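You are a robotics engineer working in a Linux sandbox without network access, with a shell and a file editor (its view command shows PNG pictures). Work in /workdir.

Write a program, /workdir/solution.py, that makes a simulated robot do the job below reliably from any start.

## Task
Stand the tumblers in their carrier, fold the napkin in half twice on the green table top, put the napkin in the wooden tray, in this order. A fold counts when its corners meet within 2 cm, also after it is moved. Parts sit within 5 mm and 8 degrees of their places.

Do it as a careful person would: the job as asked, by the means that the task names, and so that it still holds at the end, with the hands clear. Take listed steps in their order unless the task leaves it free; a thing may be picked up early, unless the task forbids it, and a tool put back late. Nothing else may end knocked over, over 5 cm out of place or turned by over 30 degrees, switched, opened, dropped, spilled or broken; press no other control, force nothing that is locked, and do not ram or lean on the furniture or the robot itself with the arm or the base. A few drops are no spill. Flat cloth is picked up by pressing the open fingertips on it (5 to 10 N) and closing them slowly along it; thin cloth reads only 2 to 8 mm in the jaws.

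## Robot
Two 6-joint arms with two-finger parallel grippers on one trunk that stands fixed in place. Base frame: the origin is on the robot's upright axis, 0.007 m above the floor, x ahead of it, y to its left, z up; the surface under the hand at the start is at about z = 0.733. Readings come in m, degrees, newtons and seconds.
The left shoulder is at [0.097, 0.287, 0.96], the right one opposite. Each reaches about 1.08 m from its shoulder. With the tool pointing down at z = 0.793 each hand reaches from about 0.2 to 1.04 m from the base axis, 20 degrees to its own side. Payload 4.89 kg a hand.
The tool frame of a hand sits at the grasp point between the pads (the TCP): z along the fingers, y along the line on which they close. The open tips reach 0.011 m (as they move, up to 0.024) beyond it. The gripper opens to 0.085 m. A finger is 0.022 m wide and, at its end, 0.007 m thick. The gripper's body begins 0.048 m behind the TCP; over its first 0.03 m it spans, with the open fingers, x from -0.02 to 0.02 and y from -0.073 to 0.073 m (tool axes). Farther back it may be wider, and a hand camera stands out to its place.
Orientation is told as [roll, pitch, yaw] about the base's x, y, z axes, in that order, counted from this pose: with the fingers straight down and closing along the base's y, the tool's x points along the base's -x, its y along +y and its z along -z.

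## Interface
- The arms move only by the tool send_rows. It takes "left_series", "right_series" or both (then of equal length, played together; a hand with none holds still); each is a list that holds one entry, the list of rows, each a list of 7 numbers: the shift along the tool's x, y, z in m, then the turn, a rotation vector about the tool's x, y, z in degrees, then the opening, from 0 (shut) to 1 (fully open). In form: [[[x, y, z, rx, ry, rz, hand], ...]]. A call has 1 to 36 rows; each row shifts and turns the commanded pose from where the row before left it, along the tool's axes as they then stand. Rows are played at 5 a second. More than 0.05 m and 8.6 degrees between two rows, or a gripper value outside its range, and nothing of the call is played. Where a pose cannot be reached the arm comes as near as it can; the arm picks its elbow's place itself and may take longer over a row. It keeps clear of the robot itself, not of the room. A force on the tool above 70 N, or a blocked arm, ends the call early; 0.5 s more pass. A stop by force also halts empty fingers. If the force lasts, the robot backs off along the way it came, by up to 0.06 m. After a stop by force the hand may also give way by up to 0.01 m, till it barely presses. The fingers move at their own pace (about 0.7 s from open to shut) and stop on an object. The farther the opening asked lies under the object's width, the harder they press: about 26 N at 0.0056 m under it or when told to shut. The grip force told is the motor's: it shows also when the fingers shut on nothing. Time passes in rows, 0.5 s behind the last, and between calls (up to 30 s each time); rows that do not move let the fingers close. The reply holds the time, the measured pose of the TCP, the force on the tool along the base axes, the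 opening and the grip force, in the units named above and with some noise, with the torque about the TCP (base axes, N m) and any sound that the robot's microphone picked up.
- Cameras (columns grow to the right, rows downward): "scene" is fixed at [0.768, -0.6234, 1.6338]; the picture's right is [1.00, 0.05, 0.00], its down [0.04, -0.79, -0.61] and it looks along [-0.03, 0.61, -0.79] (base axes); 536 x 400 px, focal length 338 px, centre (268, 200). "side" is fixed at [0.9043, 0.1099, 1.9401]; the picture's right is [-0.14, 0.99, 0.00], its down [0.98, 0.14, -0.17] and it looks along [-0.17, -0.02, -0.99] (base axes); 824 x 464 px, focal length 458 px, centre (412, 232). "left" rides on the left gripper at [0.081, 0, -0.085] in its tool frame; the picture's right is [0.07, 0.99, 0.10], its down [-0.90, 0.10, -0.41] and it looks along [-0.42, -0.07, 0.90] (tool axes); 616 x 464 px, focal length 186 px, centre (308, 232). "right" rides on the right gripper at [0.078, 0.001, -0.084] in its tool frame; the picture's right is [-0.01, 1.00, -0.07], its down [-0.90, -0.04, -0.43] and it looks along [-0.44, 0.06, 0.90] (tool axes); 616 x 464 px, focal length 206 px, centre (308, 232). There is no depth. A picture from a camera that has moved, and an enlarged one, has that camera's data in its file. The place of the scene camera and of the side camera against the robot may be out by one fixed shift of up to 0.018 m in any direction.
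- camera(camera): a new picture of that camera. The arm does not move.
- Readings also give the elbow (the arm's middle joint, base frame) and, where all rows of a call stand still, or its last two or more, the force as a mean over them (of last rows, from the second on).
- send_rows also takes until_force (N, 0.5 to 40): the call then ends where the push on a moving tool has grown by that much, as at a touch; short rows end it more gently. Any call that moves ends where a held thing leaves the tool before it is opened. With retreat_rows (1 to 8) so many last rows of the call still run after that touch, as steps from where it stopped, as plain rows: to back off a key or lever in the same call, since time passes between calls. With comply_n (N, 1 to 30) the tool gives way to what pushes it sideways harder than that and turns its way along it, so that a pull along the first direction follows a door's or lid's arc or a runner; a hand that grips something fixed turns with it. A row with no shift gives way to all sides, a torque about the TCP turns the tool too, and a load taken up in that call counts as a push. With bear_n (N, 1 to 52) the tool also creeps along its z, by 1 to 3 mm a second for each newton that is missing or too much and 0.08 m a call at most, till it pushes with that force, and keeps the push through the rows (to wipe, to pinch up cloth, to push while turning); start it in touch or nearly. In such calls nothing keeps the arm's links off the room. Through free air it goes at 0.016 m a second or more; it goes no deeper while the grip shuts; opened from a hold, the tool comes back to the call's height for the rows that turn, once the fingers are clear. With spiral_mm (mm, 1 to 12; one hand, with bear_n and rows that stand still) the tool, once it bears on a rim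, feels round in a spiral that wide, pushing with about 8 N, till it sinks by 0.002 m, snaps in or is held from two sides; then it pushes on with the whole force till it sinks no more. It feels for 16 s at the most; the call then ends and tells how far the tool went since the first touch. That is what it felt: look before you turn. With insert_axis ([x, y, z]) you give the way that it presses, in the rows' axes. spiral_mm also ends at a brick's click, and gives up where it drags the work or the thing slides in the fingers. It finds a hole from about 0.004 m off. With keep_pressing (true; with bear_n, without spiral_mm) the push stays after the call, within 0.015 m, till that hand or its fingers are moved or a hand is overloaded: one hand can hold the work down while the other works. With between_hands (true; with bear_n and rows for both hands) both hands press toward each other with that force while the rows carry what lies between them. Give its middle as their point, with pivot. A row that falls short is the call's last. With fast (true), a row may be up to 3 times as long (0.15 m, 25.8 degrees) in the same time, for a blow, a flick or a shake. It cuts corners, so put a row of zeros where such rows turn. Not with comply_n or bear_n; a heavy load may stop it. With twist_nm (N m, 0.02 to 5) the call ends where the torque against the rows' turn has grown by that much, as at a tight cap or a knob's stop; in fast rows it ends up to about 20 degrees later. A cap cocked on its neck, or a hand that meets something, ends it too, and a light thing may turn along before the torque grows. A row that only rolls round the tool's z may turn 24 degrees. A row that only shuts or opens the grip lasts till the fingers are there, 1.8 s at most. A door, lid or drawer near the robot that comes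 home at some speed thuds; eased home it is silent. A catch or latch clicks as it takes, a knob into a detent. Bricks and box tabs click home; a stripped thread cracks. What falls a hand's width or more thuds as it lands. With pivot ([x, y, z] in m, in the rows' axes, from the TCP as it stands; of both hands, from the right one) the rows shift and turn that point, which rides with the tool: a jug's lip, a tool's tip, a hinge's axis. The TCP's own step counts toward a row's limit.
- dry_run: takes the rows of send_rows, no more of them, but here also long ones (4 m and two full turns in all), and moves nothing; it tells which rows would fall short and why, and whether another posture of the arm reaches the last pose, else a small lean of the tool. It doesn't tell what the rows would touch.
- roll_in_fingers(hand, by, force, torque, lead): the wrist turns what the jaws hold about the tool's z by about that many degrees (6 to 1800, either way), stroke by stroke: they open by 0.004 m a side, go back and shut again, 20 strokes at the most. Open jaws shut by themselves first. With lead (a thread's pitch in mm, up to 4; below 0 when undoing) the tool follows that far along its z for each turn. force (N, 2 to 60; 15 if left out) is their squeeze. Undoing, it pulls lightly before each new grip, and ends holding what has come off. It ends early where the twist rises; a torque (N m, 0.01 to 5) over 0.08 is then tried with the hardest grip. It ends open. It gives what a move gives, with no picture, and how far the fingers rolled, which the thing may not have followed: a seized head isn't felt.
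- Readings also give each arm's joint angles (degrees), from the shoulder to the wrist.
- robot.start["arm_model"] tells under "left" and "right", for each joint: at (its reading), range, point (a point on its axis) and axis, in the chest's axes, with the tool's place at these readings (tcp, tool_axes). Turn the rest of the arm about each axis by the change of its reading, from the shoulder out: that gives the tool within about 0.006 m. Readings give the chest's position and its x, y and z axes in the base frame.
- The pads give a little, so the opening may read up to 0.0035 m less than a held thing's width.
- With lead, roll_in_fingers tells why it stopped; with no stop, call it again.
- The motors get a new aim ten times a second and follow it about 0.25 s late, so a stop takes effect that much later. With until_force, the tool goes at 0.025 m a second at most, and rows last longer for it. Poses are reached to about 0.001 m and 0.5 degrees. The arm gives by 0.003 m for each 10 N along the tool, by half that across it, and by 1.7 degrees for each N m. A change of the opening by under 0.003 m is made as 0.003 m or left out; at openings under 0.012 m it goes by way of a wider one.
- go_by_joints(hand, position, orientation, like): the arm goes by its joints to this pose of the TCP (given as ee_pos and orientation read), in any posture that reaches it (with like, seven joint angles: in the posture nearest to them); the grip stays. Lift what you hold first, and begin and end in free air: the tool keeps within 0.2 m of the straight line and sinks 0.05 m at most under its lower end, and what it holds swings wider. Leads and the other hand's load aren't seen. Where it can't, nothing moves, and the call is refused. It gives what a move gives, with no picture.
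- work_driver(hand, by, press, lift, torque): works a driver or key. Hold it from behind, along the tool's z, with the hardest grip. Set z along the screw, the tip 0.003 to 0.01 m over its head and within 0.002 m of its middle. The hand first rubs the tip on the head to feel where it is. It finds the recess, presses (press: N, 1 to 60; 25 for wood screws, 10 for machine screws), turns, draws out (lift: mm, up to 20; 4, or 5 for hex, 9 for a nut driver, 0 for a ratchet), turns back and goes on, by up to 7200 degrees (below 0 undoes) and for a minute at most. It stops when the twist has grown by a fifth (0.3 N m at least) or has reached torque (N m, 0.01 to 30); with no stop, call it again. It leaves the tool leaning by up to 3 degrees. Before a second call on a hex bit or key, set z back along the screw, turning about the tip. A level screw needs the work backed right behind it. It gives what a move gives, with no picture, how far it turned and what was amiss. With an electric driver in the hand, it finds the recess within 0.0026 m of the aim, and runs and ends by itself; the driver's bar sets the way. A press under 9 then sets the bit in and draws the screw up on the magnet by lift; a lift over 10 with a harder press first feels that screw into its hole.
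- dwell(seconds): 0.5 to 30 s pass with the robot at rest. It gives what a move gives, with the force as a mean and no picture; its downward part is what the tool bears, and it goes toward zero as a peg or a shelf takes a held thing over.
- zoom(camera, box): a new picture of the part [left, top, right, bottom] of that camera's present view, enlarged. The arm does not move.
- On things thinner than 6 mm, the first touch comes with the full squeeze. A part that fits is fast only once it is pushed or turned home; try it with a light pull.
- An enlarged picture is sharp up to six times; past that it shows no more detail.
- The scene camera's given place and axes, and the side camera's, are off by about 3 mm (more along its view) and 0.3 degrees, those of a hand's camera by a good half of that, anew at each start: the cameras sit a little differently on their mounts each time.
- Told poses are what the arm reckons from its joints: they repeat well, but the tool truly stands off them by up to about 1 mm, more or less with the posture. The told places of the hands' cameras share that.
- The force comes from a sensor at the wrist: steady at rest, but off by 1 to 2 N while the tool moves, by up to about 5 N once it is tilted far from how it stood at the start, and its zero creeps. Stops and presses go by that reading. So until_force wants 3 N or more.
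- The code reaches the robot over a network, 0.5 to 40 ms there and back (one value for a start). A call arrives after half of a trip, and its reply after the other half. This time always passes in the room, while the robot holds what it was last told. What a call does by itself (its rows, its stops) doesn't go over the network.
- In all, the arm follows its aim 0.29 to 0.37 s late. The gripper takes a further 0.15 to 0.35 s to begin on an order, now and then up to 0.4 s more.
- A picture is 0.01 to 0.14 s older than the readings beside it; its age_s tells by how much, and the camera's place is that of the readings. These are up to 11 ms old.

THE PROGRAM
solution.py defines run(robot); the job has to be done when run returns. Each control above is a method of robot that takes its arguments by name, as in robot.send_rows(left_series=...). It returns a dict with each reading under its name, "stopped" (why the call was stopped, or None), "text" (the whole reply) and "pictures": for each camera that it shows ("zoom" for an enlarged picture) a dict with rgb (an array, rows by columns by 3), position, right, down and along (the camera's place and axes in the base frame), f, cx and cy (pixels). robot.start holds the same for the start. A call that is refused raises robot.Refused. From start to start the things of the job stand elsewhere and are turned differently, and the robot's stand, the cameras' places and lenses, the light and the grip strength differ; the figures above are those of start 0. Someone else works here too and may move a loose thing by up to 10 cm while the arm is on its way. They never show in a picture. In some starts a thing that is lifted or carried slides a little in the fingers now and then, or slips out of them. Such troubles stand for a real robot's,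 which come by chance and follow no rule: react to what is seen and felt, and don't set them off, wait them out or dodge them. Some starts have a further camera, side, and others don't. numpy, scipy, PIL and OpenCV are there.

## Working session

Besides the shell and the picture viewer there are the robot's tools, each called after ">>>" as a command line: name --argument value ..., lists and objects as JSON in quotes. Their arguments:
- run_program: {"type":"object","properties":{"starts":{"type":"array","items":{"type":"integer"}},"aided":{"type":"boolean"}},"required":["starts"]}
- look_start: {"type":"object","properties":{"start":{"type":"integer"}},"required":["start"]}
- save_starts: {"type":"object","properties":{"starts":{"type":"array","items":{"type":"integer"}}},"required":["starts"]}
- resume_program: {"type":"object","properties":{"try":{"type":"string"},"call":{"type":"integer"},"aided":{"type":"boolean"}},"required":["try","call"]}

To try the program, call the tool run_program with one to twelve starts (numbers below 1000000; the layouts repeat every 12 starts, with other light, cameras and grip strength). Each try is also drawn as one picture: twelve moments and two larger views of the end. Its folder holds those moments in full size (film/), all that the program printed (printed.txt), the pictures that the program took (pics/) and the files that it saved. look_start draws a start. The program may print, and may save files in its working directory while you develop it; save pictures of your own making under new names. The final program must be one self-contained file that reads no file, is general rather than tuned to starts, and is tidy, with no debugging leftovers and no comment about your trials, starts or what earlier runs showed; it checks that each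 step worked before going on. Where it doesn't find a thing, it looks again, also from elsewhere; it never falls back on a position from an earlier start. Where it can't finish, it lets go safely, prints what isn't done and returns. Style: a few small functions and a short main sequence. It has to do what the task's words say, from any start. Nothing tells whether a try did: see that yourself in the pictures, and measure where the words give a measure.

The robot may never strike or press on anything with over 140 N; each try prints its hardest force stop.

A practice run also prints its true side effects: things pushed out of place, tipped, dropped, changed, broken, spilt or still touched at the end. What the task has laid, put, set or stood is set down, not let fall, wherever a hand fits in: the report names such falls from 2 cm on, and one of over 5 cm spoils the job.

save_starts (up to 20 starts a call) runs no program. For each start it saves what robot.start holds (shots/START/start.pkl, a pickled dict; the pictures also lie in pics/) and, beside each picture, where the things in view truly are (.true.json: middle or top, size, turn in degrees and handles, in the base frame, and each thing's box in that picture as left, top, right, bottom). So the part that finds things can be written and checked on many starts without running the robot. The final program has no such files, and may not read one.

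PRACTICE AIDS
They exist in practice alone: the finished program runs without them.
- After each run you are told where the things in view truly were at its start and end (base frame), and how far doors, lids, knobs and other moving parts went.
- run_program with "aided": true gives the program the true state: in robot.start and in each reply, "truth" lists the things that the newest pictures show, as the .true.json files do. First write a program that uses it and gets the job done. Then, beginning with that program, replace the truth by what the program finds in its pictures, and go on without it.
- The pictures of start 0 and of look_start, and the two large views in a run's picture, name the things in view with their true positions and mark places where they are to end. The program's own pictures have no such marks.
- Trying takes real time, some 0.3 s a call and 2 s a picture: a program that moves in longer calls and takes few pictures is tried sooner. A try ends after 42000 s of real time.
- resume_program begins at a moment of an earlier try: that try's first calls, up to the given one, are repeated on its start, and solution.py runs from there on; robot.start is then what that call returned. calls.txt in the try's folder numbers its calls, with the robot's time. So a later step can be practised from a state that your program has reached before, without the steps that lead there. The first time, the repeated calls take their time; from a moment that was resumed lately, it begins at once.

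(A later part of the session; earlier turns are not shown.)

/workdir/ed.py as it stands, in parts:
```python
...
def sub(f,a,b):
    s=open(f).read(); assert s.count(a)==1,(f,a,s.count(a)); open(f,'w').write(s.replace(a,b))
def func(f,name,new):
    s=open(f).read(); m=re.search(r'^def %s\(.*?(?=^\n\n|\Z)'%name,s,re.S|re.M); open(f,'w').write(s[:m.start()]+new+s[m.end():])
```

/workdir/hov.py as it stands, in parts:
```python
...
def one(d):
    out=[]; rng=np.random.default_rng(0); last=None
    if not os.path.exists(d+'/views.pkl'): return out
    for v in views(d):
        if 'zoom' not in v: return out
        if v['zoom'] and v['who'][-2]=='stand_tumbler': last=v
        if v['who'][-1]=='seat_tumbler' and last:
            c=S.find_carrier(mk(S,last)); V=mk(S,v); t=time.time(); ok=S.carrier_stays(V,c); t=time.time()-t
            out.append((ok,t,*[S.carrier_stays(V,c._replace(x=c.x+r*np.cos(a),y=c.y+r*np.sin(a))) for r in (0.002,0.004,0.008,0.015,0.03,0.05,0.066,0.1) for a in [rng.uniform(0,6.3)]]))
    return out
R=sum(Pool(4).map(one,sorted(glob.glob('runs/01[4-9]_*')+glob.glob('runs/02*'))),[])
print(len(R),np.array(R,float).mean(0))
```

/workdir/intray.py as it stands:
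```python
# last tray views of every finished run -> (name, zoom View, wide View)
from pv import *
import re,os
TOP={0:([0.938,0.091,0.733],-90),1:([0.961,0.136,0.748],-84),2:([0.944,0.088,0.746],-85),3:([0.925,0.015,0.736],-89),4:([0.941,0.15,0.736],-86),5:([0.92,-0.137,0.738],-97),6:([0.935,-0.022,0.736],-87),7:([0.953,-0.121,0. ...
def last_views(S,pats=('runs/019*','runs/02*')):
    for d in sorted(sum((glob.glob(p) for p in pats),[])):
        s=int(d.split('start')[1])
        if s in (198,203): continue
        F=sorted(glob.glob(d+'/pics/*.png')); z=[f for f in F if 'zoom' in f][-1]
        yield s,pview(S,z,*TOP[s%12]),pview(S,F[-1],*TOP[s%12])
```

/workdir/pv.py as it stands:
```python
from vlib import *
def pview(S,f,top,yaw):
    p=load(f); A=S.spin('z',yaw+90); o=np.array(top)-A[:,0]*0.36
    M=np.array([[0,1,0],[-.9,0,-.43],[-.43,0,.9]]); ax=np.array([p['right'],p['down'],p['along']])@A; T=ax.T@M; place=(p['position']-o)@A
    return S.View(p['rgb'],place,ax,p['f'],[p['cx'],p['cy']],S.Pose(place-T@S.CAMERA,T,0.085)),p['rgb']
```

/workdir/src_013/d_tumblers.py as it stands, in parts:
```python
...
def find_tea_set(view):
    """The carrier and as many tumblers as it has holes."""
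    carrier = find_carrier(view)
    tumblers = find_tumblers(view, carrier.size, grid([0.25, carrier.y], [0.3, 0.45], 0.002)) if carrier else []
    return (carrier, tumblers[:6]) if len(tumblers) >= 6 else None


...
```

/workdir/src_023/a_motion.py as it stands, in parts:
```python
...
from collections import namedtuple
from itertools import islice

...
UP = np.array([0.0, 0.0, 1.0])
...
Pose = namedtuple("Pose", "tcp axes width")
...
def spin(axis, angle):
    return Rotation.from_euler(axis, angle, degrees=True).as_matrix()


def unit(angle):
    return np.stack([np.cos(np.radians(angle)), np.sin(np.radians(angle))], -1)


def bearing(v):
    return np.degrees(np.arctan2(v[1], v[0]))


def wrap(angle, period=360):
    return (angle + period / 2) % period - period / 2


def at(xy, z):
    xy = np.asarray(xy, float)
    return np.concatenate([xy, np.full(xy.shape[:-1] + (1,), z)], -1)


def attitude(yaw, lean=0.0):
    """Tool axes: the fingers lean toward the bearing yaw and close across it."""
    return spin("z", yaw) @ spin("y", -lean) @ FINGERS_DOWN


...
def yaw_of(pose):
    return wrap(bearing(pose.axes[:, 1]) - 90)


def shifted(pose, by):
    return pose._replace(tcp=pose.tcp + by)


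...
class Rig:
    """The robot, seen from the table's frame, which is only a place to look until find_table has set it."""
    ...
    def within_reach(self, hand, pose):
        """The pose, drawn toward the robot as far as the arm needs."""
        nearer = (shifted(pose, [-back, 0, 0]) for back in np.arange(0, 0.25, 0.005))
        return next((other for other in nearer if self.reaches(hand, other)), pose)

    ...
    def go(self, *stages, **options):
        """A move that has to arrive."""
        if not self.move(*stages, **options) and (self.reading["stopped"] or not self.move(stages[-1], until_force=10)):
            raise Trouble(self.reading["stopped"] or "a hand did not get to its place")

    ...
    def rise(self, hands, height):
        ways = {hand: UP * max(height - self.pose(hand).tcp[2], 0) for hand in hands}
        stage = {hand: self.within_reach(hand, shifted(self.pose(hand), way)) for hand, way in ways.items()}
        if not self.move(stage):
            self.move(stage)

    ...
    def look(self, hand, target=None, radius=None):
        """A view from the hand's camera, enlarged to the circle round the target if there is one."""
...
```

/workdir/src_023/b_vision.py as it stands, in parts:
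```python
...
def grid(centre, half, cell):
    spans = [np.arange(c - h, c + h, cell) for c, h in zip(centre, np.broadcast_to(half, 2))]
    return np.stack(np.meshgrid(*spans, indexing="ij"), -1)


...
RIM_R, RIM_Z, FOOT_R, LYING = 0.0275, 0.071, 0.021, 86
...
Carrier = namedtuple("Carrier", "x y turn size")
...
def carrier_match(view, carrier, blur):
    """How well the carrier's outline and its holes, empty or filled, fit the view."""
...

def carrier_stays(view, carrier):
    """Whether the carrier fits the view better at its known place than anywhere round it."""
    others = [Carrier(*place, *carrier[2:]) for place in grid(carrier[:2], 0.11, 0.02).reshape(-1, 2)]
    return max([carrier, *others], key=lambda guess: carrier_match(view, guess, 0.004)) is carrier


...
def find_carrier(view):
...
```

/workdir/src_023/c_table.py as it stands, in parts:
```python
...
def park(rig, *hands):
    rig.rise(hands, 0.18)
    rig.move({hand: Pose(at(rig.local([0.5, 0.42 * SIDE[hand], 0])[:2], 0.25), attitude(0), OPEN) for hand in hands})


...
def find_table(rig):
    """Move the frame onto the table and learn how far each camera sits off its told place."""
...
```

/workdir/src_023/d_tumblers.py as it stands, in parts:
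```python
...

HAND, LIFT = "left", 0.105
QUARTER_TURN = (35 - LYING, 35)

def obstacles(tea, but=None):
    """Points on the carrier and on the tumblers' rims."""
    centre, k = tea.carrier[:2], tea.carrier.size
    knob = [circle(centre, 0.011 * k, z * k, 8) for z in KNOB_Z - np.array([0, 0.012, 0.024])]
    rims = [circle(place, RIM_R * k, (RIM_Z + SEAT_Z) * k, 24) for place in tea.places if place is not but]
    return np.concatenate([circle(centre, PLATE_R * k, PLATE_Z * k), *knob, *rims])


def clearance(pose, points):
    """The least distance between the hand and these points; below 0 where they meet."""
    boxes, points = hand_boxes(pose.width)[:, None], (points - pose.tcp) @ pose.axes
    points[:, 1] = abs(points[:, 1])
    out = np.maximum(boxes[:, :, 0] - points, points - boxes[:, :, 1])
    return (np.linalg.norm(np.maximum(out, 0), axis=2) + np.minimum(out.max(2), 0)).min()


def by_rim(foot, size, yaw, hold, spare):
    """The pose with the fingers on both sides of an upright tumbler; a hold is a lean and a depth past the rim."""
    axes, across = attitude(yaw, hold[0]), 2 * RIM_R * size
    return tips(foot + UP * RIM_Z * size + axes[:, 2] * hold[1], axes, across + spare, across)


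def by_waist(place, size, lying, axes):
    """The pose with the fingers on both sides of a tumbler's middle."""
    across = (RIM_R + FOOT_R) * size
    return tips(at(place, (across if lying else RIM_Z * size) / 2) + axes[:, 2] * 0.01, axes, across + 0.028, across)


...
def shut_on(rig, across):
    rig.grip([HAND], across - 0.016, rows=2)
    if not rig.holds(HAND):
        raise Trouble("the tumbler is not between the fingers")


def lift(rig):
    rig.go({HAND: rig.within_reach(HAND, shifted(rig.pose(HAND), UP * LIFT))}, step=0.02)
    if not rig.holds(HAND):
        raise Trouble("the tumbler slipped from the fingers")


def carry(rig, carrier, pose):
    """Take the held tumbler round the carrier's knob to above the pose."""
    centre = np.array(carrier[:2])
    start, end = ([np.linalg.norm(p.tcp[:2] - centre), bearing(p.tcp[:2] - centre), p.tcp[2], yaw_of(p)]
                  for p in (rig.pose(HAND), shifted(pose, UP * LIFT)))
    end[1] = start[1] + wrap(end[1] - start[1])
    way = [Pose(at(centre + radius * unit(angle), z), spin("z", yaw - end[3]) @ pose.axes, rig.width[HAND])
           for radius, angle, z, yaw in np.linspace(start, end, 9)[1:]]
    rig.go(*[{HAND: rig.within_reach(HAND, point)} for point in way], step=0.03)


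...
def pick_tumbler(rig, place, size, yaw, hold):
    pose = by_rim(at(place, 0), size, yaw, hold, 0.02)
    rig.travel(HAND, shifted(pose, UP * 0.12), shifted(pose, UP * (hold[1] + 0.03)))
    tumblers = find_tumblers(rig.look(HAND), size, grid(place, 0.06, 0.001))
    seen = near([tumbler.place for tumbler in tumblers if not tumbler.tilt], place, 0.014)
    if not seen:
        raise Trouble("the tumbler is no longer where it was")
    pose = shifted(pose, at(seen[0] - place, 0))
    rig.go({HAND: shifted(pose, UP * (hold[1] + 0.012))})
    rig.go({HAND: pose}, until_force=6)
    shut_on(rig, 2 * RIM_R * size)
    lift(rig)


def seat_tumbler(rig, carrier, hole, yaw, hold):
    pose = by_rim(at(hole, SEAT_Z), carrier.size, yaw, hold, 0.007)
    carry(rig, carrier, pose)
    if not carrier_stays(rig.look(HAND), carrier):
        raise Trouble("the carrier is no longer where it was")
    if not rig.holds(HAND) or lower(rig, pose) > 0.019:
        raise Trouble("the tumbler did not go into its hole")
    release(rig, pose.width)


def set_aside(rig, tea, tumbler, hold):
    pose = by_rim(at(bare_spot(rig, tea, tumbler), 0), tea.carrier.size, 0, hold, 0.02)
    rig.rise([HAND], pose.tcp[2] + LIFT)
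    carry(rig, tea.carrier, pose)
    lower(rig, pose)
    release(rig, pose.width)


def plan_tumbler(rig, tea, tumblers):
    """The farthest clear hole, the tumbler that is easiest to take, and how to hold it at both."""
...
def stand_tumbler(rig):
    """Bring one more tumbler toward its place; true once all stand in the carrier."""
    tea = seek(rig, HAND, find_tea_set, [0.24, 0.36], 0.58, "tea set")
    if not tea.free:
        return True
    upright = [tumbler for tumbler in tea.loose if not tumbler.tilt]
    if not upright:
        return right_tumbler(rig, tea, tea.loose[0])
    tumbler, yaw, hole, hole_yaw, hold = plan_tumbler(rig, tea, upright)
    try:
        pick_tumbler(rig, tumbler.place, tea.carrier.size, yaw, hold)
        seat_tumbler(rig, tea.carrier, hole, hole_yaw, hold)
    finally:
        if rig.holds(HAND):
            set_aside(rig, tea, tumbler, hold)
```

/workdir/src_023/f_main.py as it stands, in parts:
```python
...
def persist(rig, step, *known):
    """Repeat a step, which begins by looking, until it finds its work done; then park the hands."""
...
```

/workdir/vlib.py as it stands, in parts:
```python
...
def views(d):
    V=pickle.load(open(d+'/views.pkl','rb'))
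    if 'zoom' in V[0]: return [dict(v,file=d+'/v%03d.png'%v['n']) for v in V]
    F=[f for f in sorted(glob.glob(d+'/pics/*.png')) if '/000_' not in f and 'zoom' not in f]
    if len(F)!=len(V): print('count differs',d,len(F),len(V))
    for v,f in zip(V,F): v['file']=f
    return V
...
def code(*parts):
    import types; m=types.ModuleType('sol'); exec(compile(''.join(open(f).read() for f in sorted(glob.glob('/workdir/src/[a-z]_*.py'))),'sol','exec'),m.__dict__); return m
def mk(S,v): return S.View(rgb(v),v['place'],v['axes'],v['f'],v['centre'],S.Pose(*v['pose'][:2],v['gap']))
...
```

View /workdir/v/a.png

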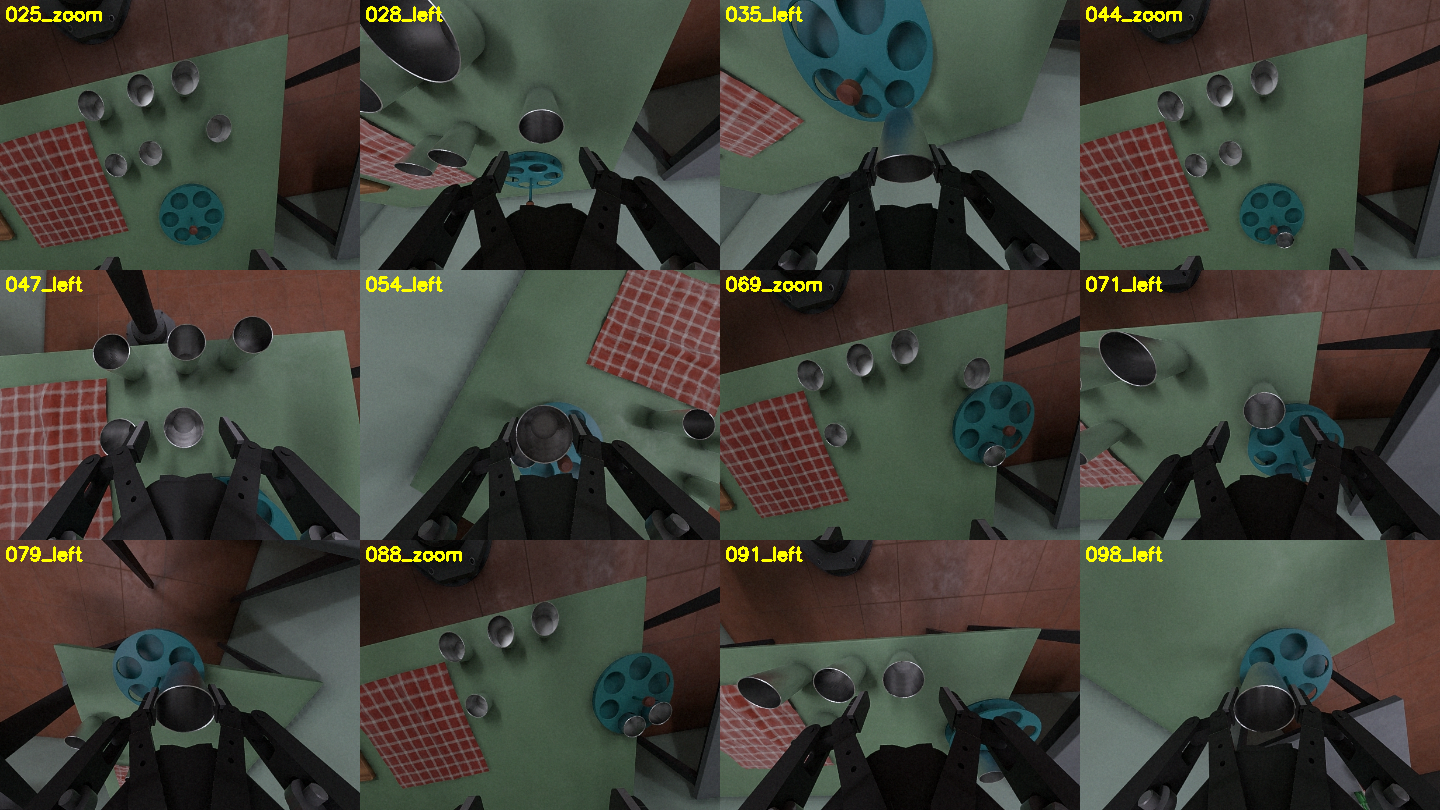

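```bash
cd /workdir && sed -i 's/def pview(S,f,top,yaw):/def pview(S,f,top,yaw,w=0.085):/; s/T,0.085))/T,w))/' pv.py && python3 - <<'E'
from intray import *
S=code(); d='runs/023_start234/pics/'
V,_=pview(S,d+'044_zoom.png',*TOP[6]); c=S.find_carrier(V); H,_=pview(S,d+'054_left.png',*TOP[6],0.059)
o=[S.carrier_match(H,S.Carrier(*p,*c[2:]),0.004) for p in S.grid(c[:2],0.11,0.02).reshape(-1,2)]
print(c,'own',S.carrier_match(H,c,0.004),'others',np.sort(o)[-3:])
class R: start={}
rig=S.Rig(R); rig.axes=S.spin('z',3); rig.origin=np.array(TOP[6][0])-rig.axes[:,0]*0.36; rig.width['left']=0.043
rig.pose=lambda h:S.Pose(np.array([0.467,0.33,0.186]),S.attitude(120,-30),0.043)
rig.go=lambda *st,**k:print([(round(float(np.linalg.norm(s['left'].tcp[:2]-c[:2])),3),round(S.bearing(s['left'].tcp[:2]-c[:2]))) for s in st])
S.carry(rig,c,S.by_rim(np.array([0.17,0.56,0]),c.size,0,(-30,0.018),0.02))
ims=[]
for s,lo,hi in ((226,70,135),(224,60,135)):
    F=[f for f in sorted(glob.glob('/workdir/runs/023_start%d/pics/*.png'%s))]; F=[f for i,f in enumerate(F) if not(i+1<len(F) and 'zoom' in F[i+1])]
    print(s,[f.split('/')[-1][:5] for f in F if 20<int(f.split('/')[-1][:3])<175])
E
```

```text
Carrier(x=np.float64(0.4069476537367686), y=np.float64(0.41302711799624386), turn=np.float64(24.71343951338381), size=np.float64(1.0884863691646847)) own 0.32477952622705036 others [0.3251 0.4375 0.5963]
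[(0.122, -78), (0.147, -94), (0.169, -113), (0.191, -133), (0.213, -153), (0.235, -172), (0.257, 168), (0.279, 148)]
226 ['025_z', '027_l', '034_z', '036_l', '044_l', '052_z', '055_l', '062_l', '071_z', '074_l', '081_l', '090_z', '092_l', '100_l', '108_z', '110_l', '121_z', '123_l', '130_l', '139_z', '142_z', '145_z', '154_z', '157_z', '160_z', '166_z', '169_z', '172_z']
224 ['024_z', '027_l', '034_l', '043_z', '045_l', '053_l', '069_z', '072_l', '079_l', '088_z', '090_l', '097_l', '106_z', '108_l', '115_l', '123_z', '126_l', '133_l', '141_z', '143_l', '150_l', '158_z', '163_z', '166_z', '170_z', '172_r']
```

```bash
cd /workdir && python3 - <<'E'
from intray import *
S=code(); c=S.Carrier(0.407,0.413,24.7,1.088)
class R: start={}
rig=S.Rig(R); rig.axes=S.spin('z',3); rig.origin=np.array(TOP[6][0])-rig.axes[:,0]*0.36; rig.width['left']=0.043
rig.pose=lambda h:S.Pose(np.array([0.467,0.372,0.186]),S.attitude(120,-30),0.043)
rig.go=lambda *st,**k:print([(round(float(np.linalg.norm(s['left'].tcp[:2]-c[:2])),3),round(S.bearing(s['left'].tcp[:2]-c[:2]))) for s in st])
S.carry(rig,c,S.by_rim(np.array([0.17,0.604,0]),c.size,0,(-30,0.018),0.02))
ims=[]
for s,L in ((226,['090_z','108_z','110_l','121_z']),(224,['043_z','045_l','053_l','069_z'])):
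    for n in L:
        f=glob.glob('/workdir/runs/023_start%d/pics/%s*.png'%(s,n))[0]; ims.append(cv2.putText(cv2.resize(cv2.imread(f),(380,285)),'%d %s'%(s,n),(5,20),0,0.6,(0,255,255),2))
cv2.imwrite('/workdir/v/a.png',np.vstack([np.hstack(ims[i:i+4]) for i in (0,4)]))
E
sed -n 100,122p runs/023_start226/calls.txt | tr '\n' ';'
```

```text
[(0.037, -37), (0.024, 117), (0.099, 123), (0.183, 124), (0.253, 124), (0.296, 124), (0.294, 125), (0.304, 141)]
100 153.9 s send_rows;101 153.9 s camera;102 154.9 s send_rows;103 157.1 s send_rows;104 158.8 s send_rows;105 160.7 s send_rows;106 164.3 s send_rows;107 164.3 s camera;108 165.7 s send_rows;109 168.9 s send_rows;110 170.4 s send_rows;111 172.0 s send_rows;112 174.7 s send_rows;113 174.7 s camera;114 174.8 s zoom;115 176.8 s send_rows;116 176.8 s camera;117 176.8 s zoom;118 180.9 s send_rows;119 180.9 s camera;120 180.9 s zoom;121 185.1 s send_rows;122 186.0 s send_rows;
```

View /workdir/v/a.png

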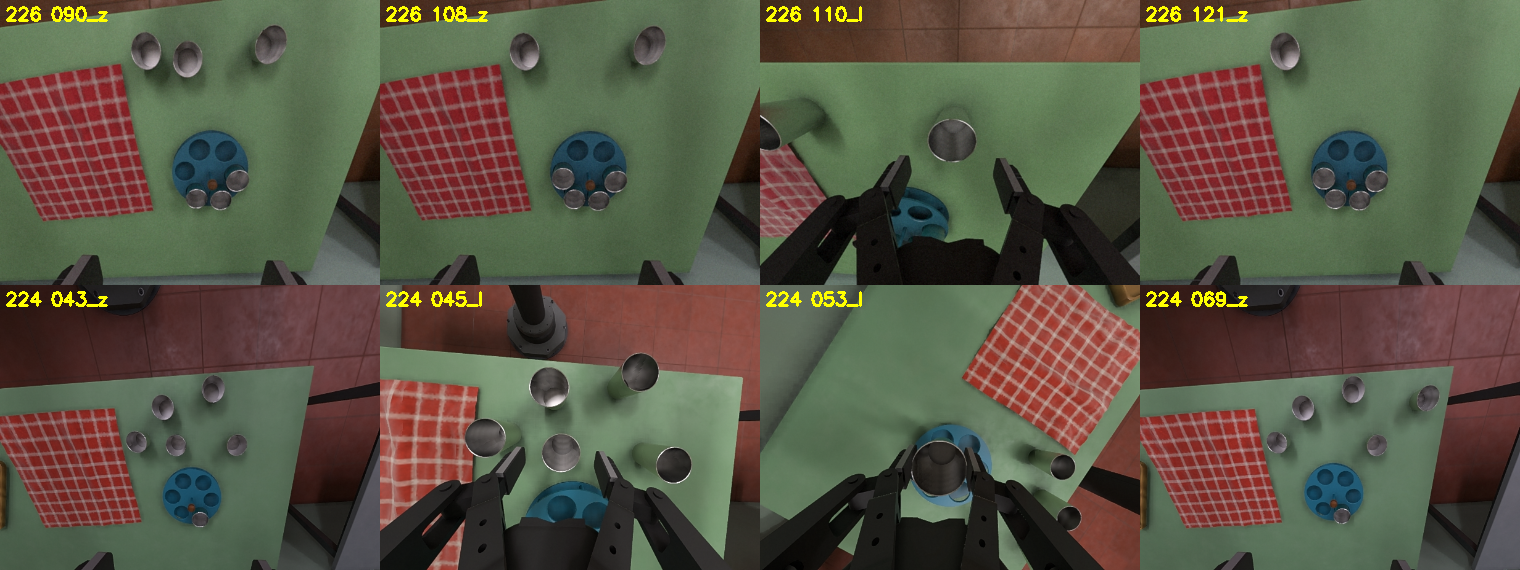

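```bash
cd /workdir && diff -rq src src_023; python3 - <<'E'
from ed import *
B,D='src/b_vision.py','src/d_tumblers.py'
sub('src/a_motion.py','from itertools import islice','from itertools import islice, takewhile')
func(B,'carrier_stays','''def carrier_moved(view, carrier):
    """Whether the carrier fits the view clearly better somewhere else than at its known place."""
    others = [Carrier(*place, *carrier[2:]) for place in grid(carrier[:2], 0.1, 0.013).reshape(-1, 2)]
    return max(carrier_match(view, other, 0.004) for other in others) > 2 * carrier_match(view, carrier, 0.004) + 0.6
''')
sub(D,'''HAND, LIFT = "left", 0.105
''','''HAND = "left"
LOW, LIFT = 0.025, 0.105  # how high a tumbler is carried over the bare table, and over other things
''')
sub(D,'''def lift(rig):
    rig.go({HAND: rig.within_reach(HAND, shifted(rig.pose(HAND), UP * LIFT))}, step=0.02)''','''def lift(rig, by):
    rig.go({HAND: rig.within_reach(HAND, shifted(rig.pose(HAND), UP * by))}, step=0.02)''')
func(D,'carry','''def way_round(rig, carrier, pose):
    """Poses from above the hand to above this one, on the shorter side of the knob that the arm can pass."""
    centre, ways = np.array(carrier[:2]), []
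    start, end = ([np.linalg.norm(p.tcp[:2] - centre), bearing(p.tcp[:2] - centre), yaw_of(p)]
                  for p in (rig.pose(HAND), pose))
    short = wrap(end[1] - start[1])
    for sweep in (short, short - 360 * np.sign(short)):
        end[1] = start[1] + sweep
        way = [Pose(at(centre + radius * unit(angle), pose.tcp[2] + LIFT), spin("z", yaw - end[2]) @ pose.axes,
                    rig.width[HAND]) for radius, angle, yaw in np.linspace(start, end, 11)]
        ways.append([rig.within_reach(HAND, point) for point in way])
    return max(ways, key=lambda way: min(0.052, *[np.linalg.norm(point.tcp[:2] - centre) for point in way]))


def carry(rig, carrier, pose, points):
    """Take the held tumbler to above the pose, no higher than it is until these points are in its way."""
    def clear(point):
        beside = np.linalg.norm(points[:, :2] - point.tcp[:2], axis=1).min() - RIM_R * carrier.size
        return beside > 0.02 and clearance(point, points) > 0.01

    way, z = way_round(rig, carrier, pose), rig.pose(HAND).tcp[2]
    low = list(takewhile(clear, [point._replace(tcp=at(point.tcp[:2], z)) for point in way]))
    rig.go(*[{HAND: point} for point in low[1:] + way[max(len(low) - 1, 0):]], step=0.03)
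''')
sub(D,'''    shut_on(rig, 2 * RIM_R * size)
    lift(rig)''','''    shut_on(rig, 2 * RIM_R * size)
    lift(rig, LOW)''')
sub(D,'''def seat_tumbler(rig, carrier, hole, yaw, hold):''','''def seat_tumbler(rig, carrier, hole, yaw, hold, points):''')
sub(D,'''    carry(rig, carrier, pose)
    if not carrier_stays(rig.look(HAND), carrier):''','''    carry(rig, carrier, pose, points)
    if carrier_moved(rig.look(HAND), carrier):''')
sub(D,'''    rig.rise([HAND], pose.tcp[2] + LIFT)
    carry(rig, tea.carrier, pose)
''','''    carry(rig, tea.carrier, pose, obstacles(tea, tumbler.place))
''')
sub(D,'''    lift(rig)
    pose = by_waist(spot, k, lying, spin("z", -yaw) @ pose.axes)
    carry(rig, tea.carrier, pose)
''','''    lift(rig, LIFT)
    pose = by_waist(spot, k, lying, spin("z", -yaw) @ pose.axes)
    carry(rig, tea.carrier, pose, obstacles(tea, tumbler.place))
''')
sub(D,'hole, hole_yaw, hold)\n    finally','hole, hole_yaw, hold, obstacles(tea, tumbler.place))\n    finally')
E
sed -i 's/S.carrier_stays(/S.carrier_moved(/g' hov.py; sed -i "s/glob.glob('runs\/02\*')/glob.glob('runs\/020*')/" hov.py; timeout 500 python3 hov.py; sed -n '/^def set_aside/,/^def plan/p;/^def right_tumbler/,$p' src/d_tumblers.py
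```

```text
169 [0.     0.1252 0.     0.0237 0.284  0.7574 0.8047 0.9704 0.9172 0.9704]
def set_aside(rig, tea, tumbler, hold):
    pose = by_rim(at(bare_spot(rig, tea, tumbler), 0), tea.carrier.size, 0, hold, 0.02)
    carry(rig, tea.carrier, pose, obstacles(tea, tumbler.place))
    lower(rig, pose)
    release(rig, pose.width)


def plan_tumbler(rig, tea, tumblers):
def right_tumbler(rig, tea, tumbler):
    """Take a fallen tumbler to a bare spot and give it a quarter turn toward upright."""
    k, spot = tea.carrier.size, bare_spot(rig, tea, tumbler)
    tumbler = see_tumbler(rig, tumbler.place, k)
    lying, yaw = tumbler.tilt == LYING, wrap(tumbler.mouth, 180)
    grips = [by_waist(tumbler.place, k, lying, spin("y", -lean) @ attitude(yaw)) for lean in range(0, 31, 3)]
    pose = next((pose for pose in grips if rig.reaches(HAND, pose)), grips[-1])
    rig.travel(HAND, shifted(pose, UP * 0.15), shifted(pose, UP * 0.08))
    if not rig.move({HAND: pose}, until_force=5):
        rig.move({HAND: shifted(rig.pose(HAND), UP * 0.008)})
    shut_on(rig, 2 * FOOT_R * k)
    lift(rig, LIFT)
    pose = by_waist(spot, k, lying, spin("z", -yaw) @ pose.axes)
    carry(rig, tea.carrier, pose, obstacles(tea, tumbler.place))
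    lower(rig, pose)
    if tumbler.tilt:
        before, after = QUARTER_TURN if wrap(tumbler.mouth) == yaw else QUARTER_TURN[::-1]
        rig.grip([HAND], pose.width, rows=2)
        rig.go({HAND: by_waist(spot, k, lying, attitude(0, before))})
        shut_on(rig, 2 * FOOT_R * k)
        rig.rise([HAND], 0.075)
        lower(rig, by_waist(spot, k, not lying, attitude(0, after)), 0.035)
    release(rig, pose.width)


def stand_tumbler(rig):
    """Bring one more tumbler toward its place; true once all stand in the carrier."""
    tea = seek(rig, HAND, find_tea_set, [0.24, 0.36], 0.58, "tea set")
    if not tea.free:
        return True
    upright = [tumbler for tumbler in tea.loose if not tumbler.tilt]
    if not upright:
        return right_tumbler(rig, tea, tea.loose[0])
    tumbler, yaw, hole, hole_yaw, hold = plan_tumbler(rig, tea, upright)
    try:
        pick_tumbler(rig, tumbler.place, tea.carrier.size, yaw, hold)
        seat_tumbler(rig, tea.carrier, hole, hole_yaw, hold, obstacles(tea, tumbler.place))
    finally:
        if rig.holds(HAND):
            set_aside(rig, tea, tumbler, hold)
```

```bash
cd /workdir && python3 - <<'E'
from ed import *
D='src/d_tumblers.py'
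sub(D,'LOW, LIFT = 0.025,','LOW, LIFT = 0.032,')
func(D,'way_round','''def way_round(rig, carrier, pose):
    """Poses from above the hand to above this one, on the shorter side of the knob that the arm can pass."""
    def polar(point):
        out = point.tcp[:2] - carrier[:2]
        return [np.linalg.norm(out), bearing(out), max(point.tcp[2], pose.tcp[2] + LIFT), yaw_of(point)]

    start, end, ways = polar(rig.pose(HAND)), polar(pose), []
    short = wrap(end[1] - start[1])
    for sweep in (short, short - 360 * np.sign(short)):
        end[1] = start[1] + sweep
        way = [Pose(at(carrier[:2] + radius * unit(angle), z), spin("z", yaw - end[3]) @ pose.axes, rig.width[HAND])
               for radius, angle, z, yaw in np.linspace(start, end, 11)]
        ways.append([rig.within_reach(HAND, point) for point in way])
    return max(ways, key=lambda way: min(0.052, *[polar(point)[0] for point in way]))


def kept_low(way, z, size, points):
    """The way, at the height z until hand or tumbler would come near these points."""
    def clear(pose):
        beside = np.linalg.norm(points[:, :2] - pose.tcp[:2], axis=1).min() - RIM_R * size
        return beside > 0.02 and clearance(pose, points) > 0.01

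    low = list(takewhile(clear, [pose._replace(tcp=at(pose.tcp[:2], z)) for pose in way]))
    return low[1:] + way[max(len(low) - 1, 0):]
''')
func(D,'carry','''def carry(rig, way):
    rig.go(*[{HAND: pose} for pose in way], step=0.03)
''')
sub(D,'    carry(rig, carrier, pose, points)\n','    carry(rig, kept_low(way_round(rig, carrier, pose), rig.pose(HAND).tcp[2], carrier.size, points))\n')
sub(D,'''hold, 0.02)
    carry(rig, tea.carrier, pose, obstacles(tea, tumbler.place))
''','''hold, 0.02)
    carry(rig, way_round(rig, tea.carrier, pose))
''')
sub(D,'''    carry(rig, tea.carrier, pose, obstacles(tea, tumbler.place))
''','''    carry(rig, way_round(rig, tea.carrier, pose))
''')
E
cat > dev/t5.py <<'E'

def _run(robot):
    rig=Rig(robot); find_table(rig); park(rig,'right'); persist(rig,stand_tumbler)
E
./build.sh dev/t5.py
python3 - <<'E'
from vlib import *
import os
S=code(); out=[]
for d in sorted(glob.glob('runs/019*')+glob.glob('runs/020*')):
    for v in [v for v in views(d) if v['zoom'] and v['who'][-2]=='stand_tumbler'][:6:2]:
        tea=S.find_tea_set(mk(S,v)); up=[t for t in tea.loose if not t.tilt]
        if not up: continue
        class R: start={}
        rig=S.Rig(R); rig.origin,rig.axes=v['origin'],v['frame']; k=tea.carrier.size; rig.width['left']=2*S.RIM_R*k-0.016
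        t,yaw,hole,hy,hold=S.plan_tumbler(rig,tea,up); p0=S.shifted(S.by_rim(S.at(t.place,0),k,yaw,hold,0.02),S.UP*S.LOW); rig.pose=lambda h:p0
        pts=S.obstacles(tea,t.place); way=[p0]+S.kept_low(S.way_round(rig,tea.carrier,S.by_rim(S.at(hole,S.SEAT_Z),k,hy,hold,0.007)),p0.tcp[2],k,pts)
        cl=[];tc=[]
        for a,b in zip(way,way[1:]):
            for f in np.linspace(0,1,6):
                P=S.Pose(a.tcp+(b.tcp-a.tcp)*f,S.spin('z',(S.yaw_of(b)-S.yaw_of(a))*f)@a.axes,2*S.RIM_R*k); cl.append(S.clearance(P,pts))
                foot=P.tcp[2]-p0.tcp[2]+S.LOW; q=pts[pts[:,2]>foot-0.017]; tc.append(np.linalg.norm(q[:,:2]-P.tcp[:2],axis=1).min()-S.RIM_R*k)
        up_at=next(w for w in way if w.tcp[2]>p0.tcp[2]+0.01)
        out.append((t.place[0],up_at.tcp[0],min(cl),min(tc)))
print(len(out)); print(np.percentile(out,[0,10,50,100],axis=0))
E
```

```text
48
[[0.038  0.154  0.0196 0.0206]
 [0.0634 0.1732 0.0245 0.0219]
 [0.134  0.2276 0.0421 0.0262]
 [0.314  0.4094 0.0641 0.0306]]
```

```bash
cd /workdir && ls && cat final.sh build.sh && wc -l src/*.py
```

```text
build.sh
dev
ed.py
edge.py
ev1.py
ev2.py
ev3.py
falses.pkl
falses.py
final.sh
folds.py
grow.py
hov.py
intray.py
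lg.sh
margins.py
mont.py
nap.py
ng.sh
pics
pv.py
runs
shots
show.sh
solution.py
solution_021.py
solution_023.py
src
src_013
src_017
src_018
src_020
src_021
src_022
src_023
start0
summ.py
v
vlib.py
#!/bin/bash
# final.sh : clean solution.py (dev hooks stripped)
cd /workdir; cat src/[a-z]_*.py | grep -v '^ *\(def \)\?\(NOTE\|SNAP\)(' | python3 -c "
import sys,re; s=sys.stdin.read(); s=re.sub(r'\n{4,}','\n\n\n',s).rstrip()+'\n'; compile(s,'s','exec'); open('solution.py','w').write(s)"; wc -l solution.py
#!/bin/bash
# build.sh [extra dev files] : src/*.py + dev/wrap.py (+extras) -> solution.py
cd /workdir; cat src/[a-z]_*.py dev/wrap.py "$@" > solution.py && python3 -m pyflakes solution.py 2>/dev/null | grep -v "imported but\|redefinition\|never used"; python3 -c "import ast;ast.parse(open('solution.py').read())"
  177 src/a_motion.py
  283 src/b_vision.py
   72 src/c_table.py
  212 src/d_tumblers.py
  235 src/e_napkin.py
   52 src/f_main.py
 1031 total
```

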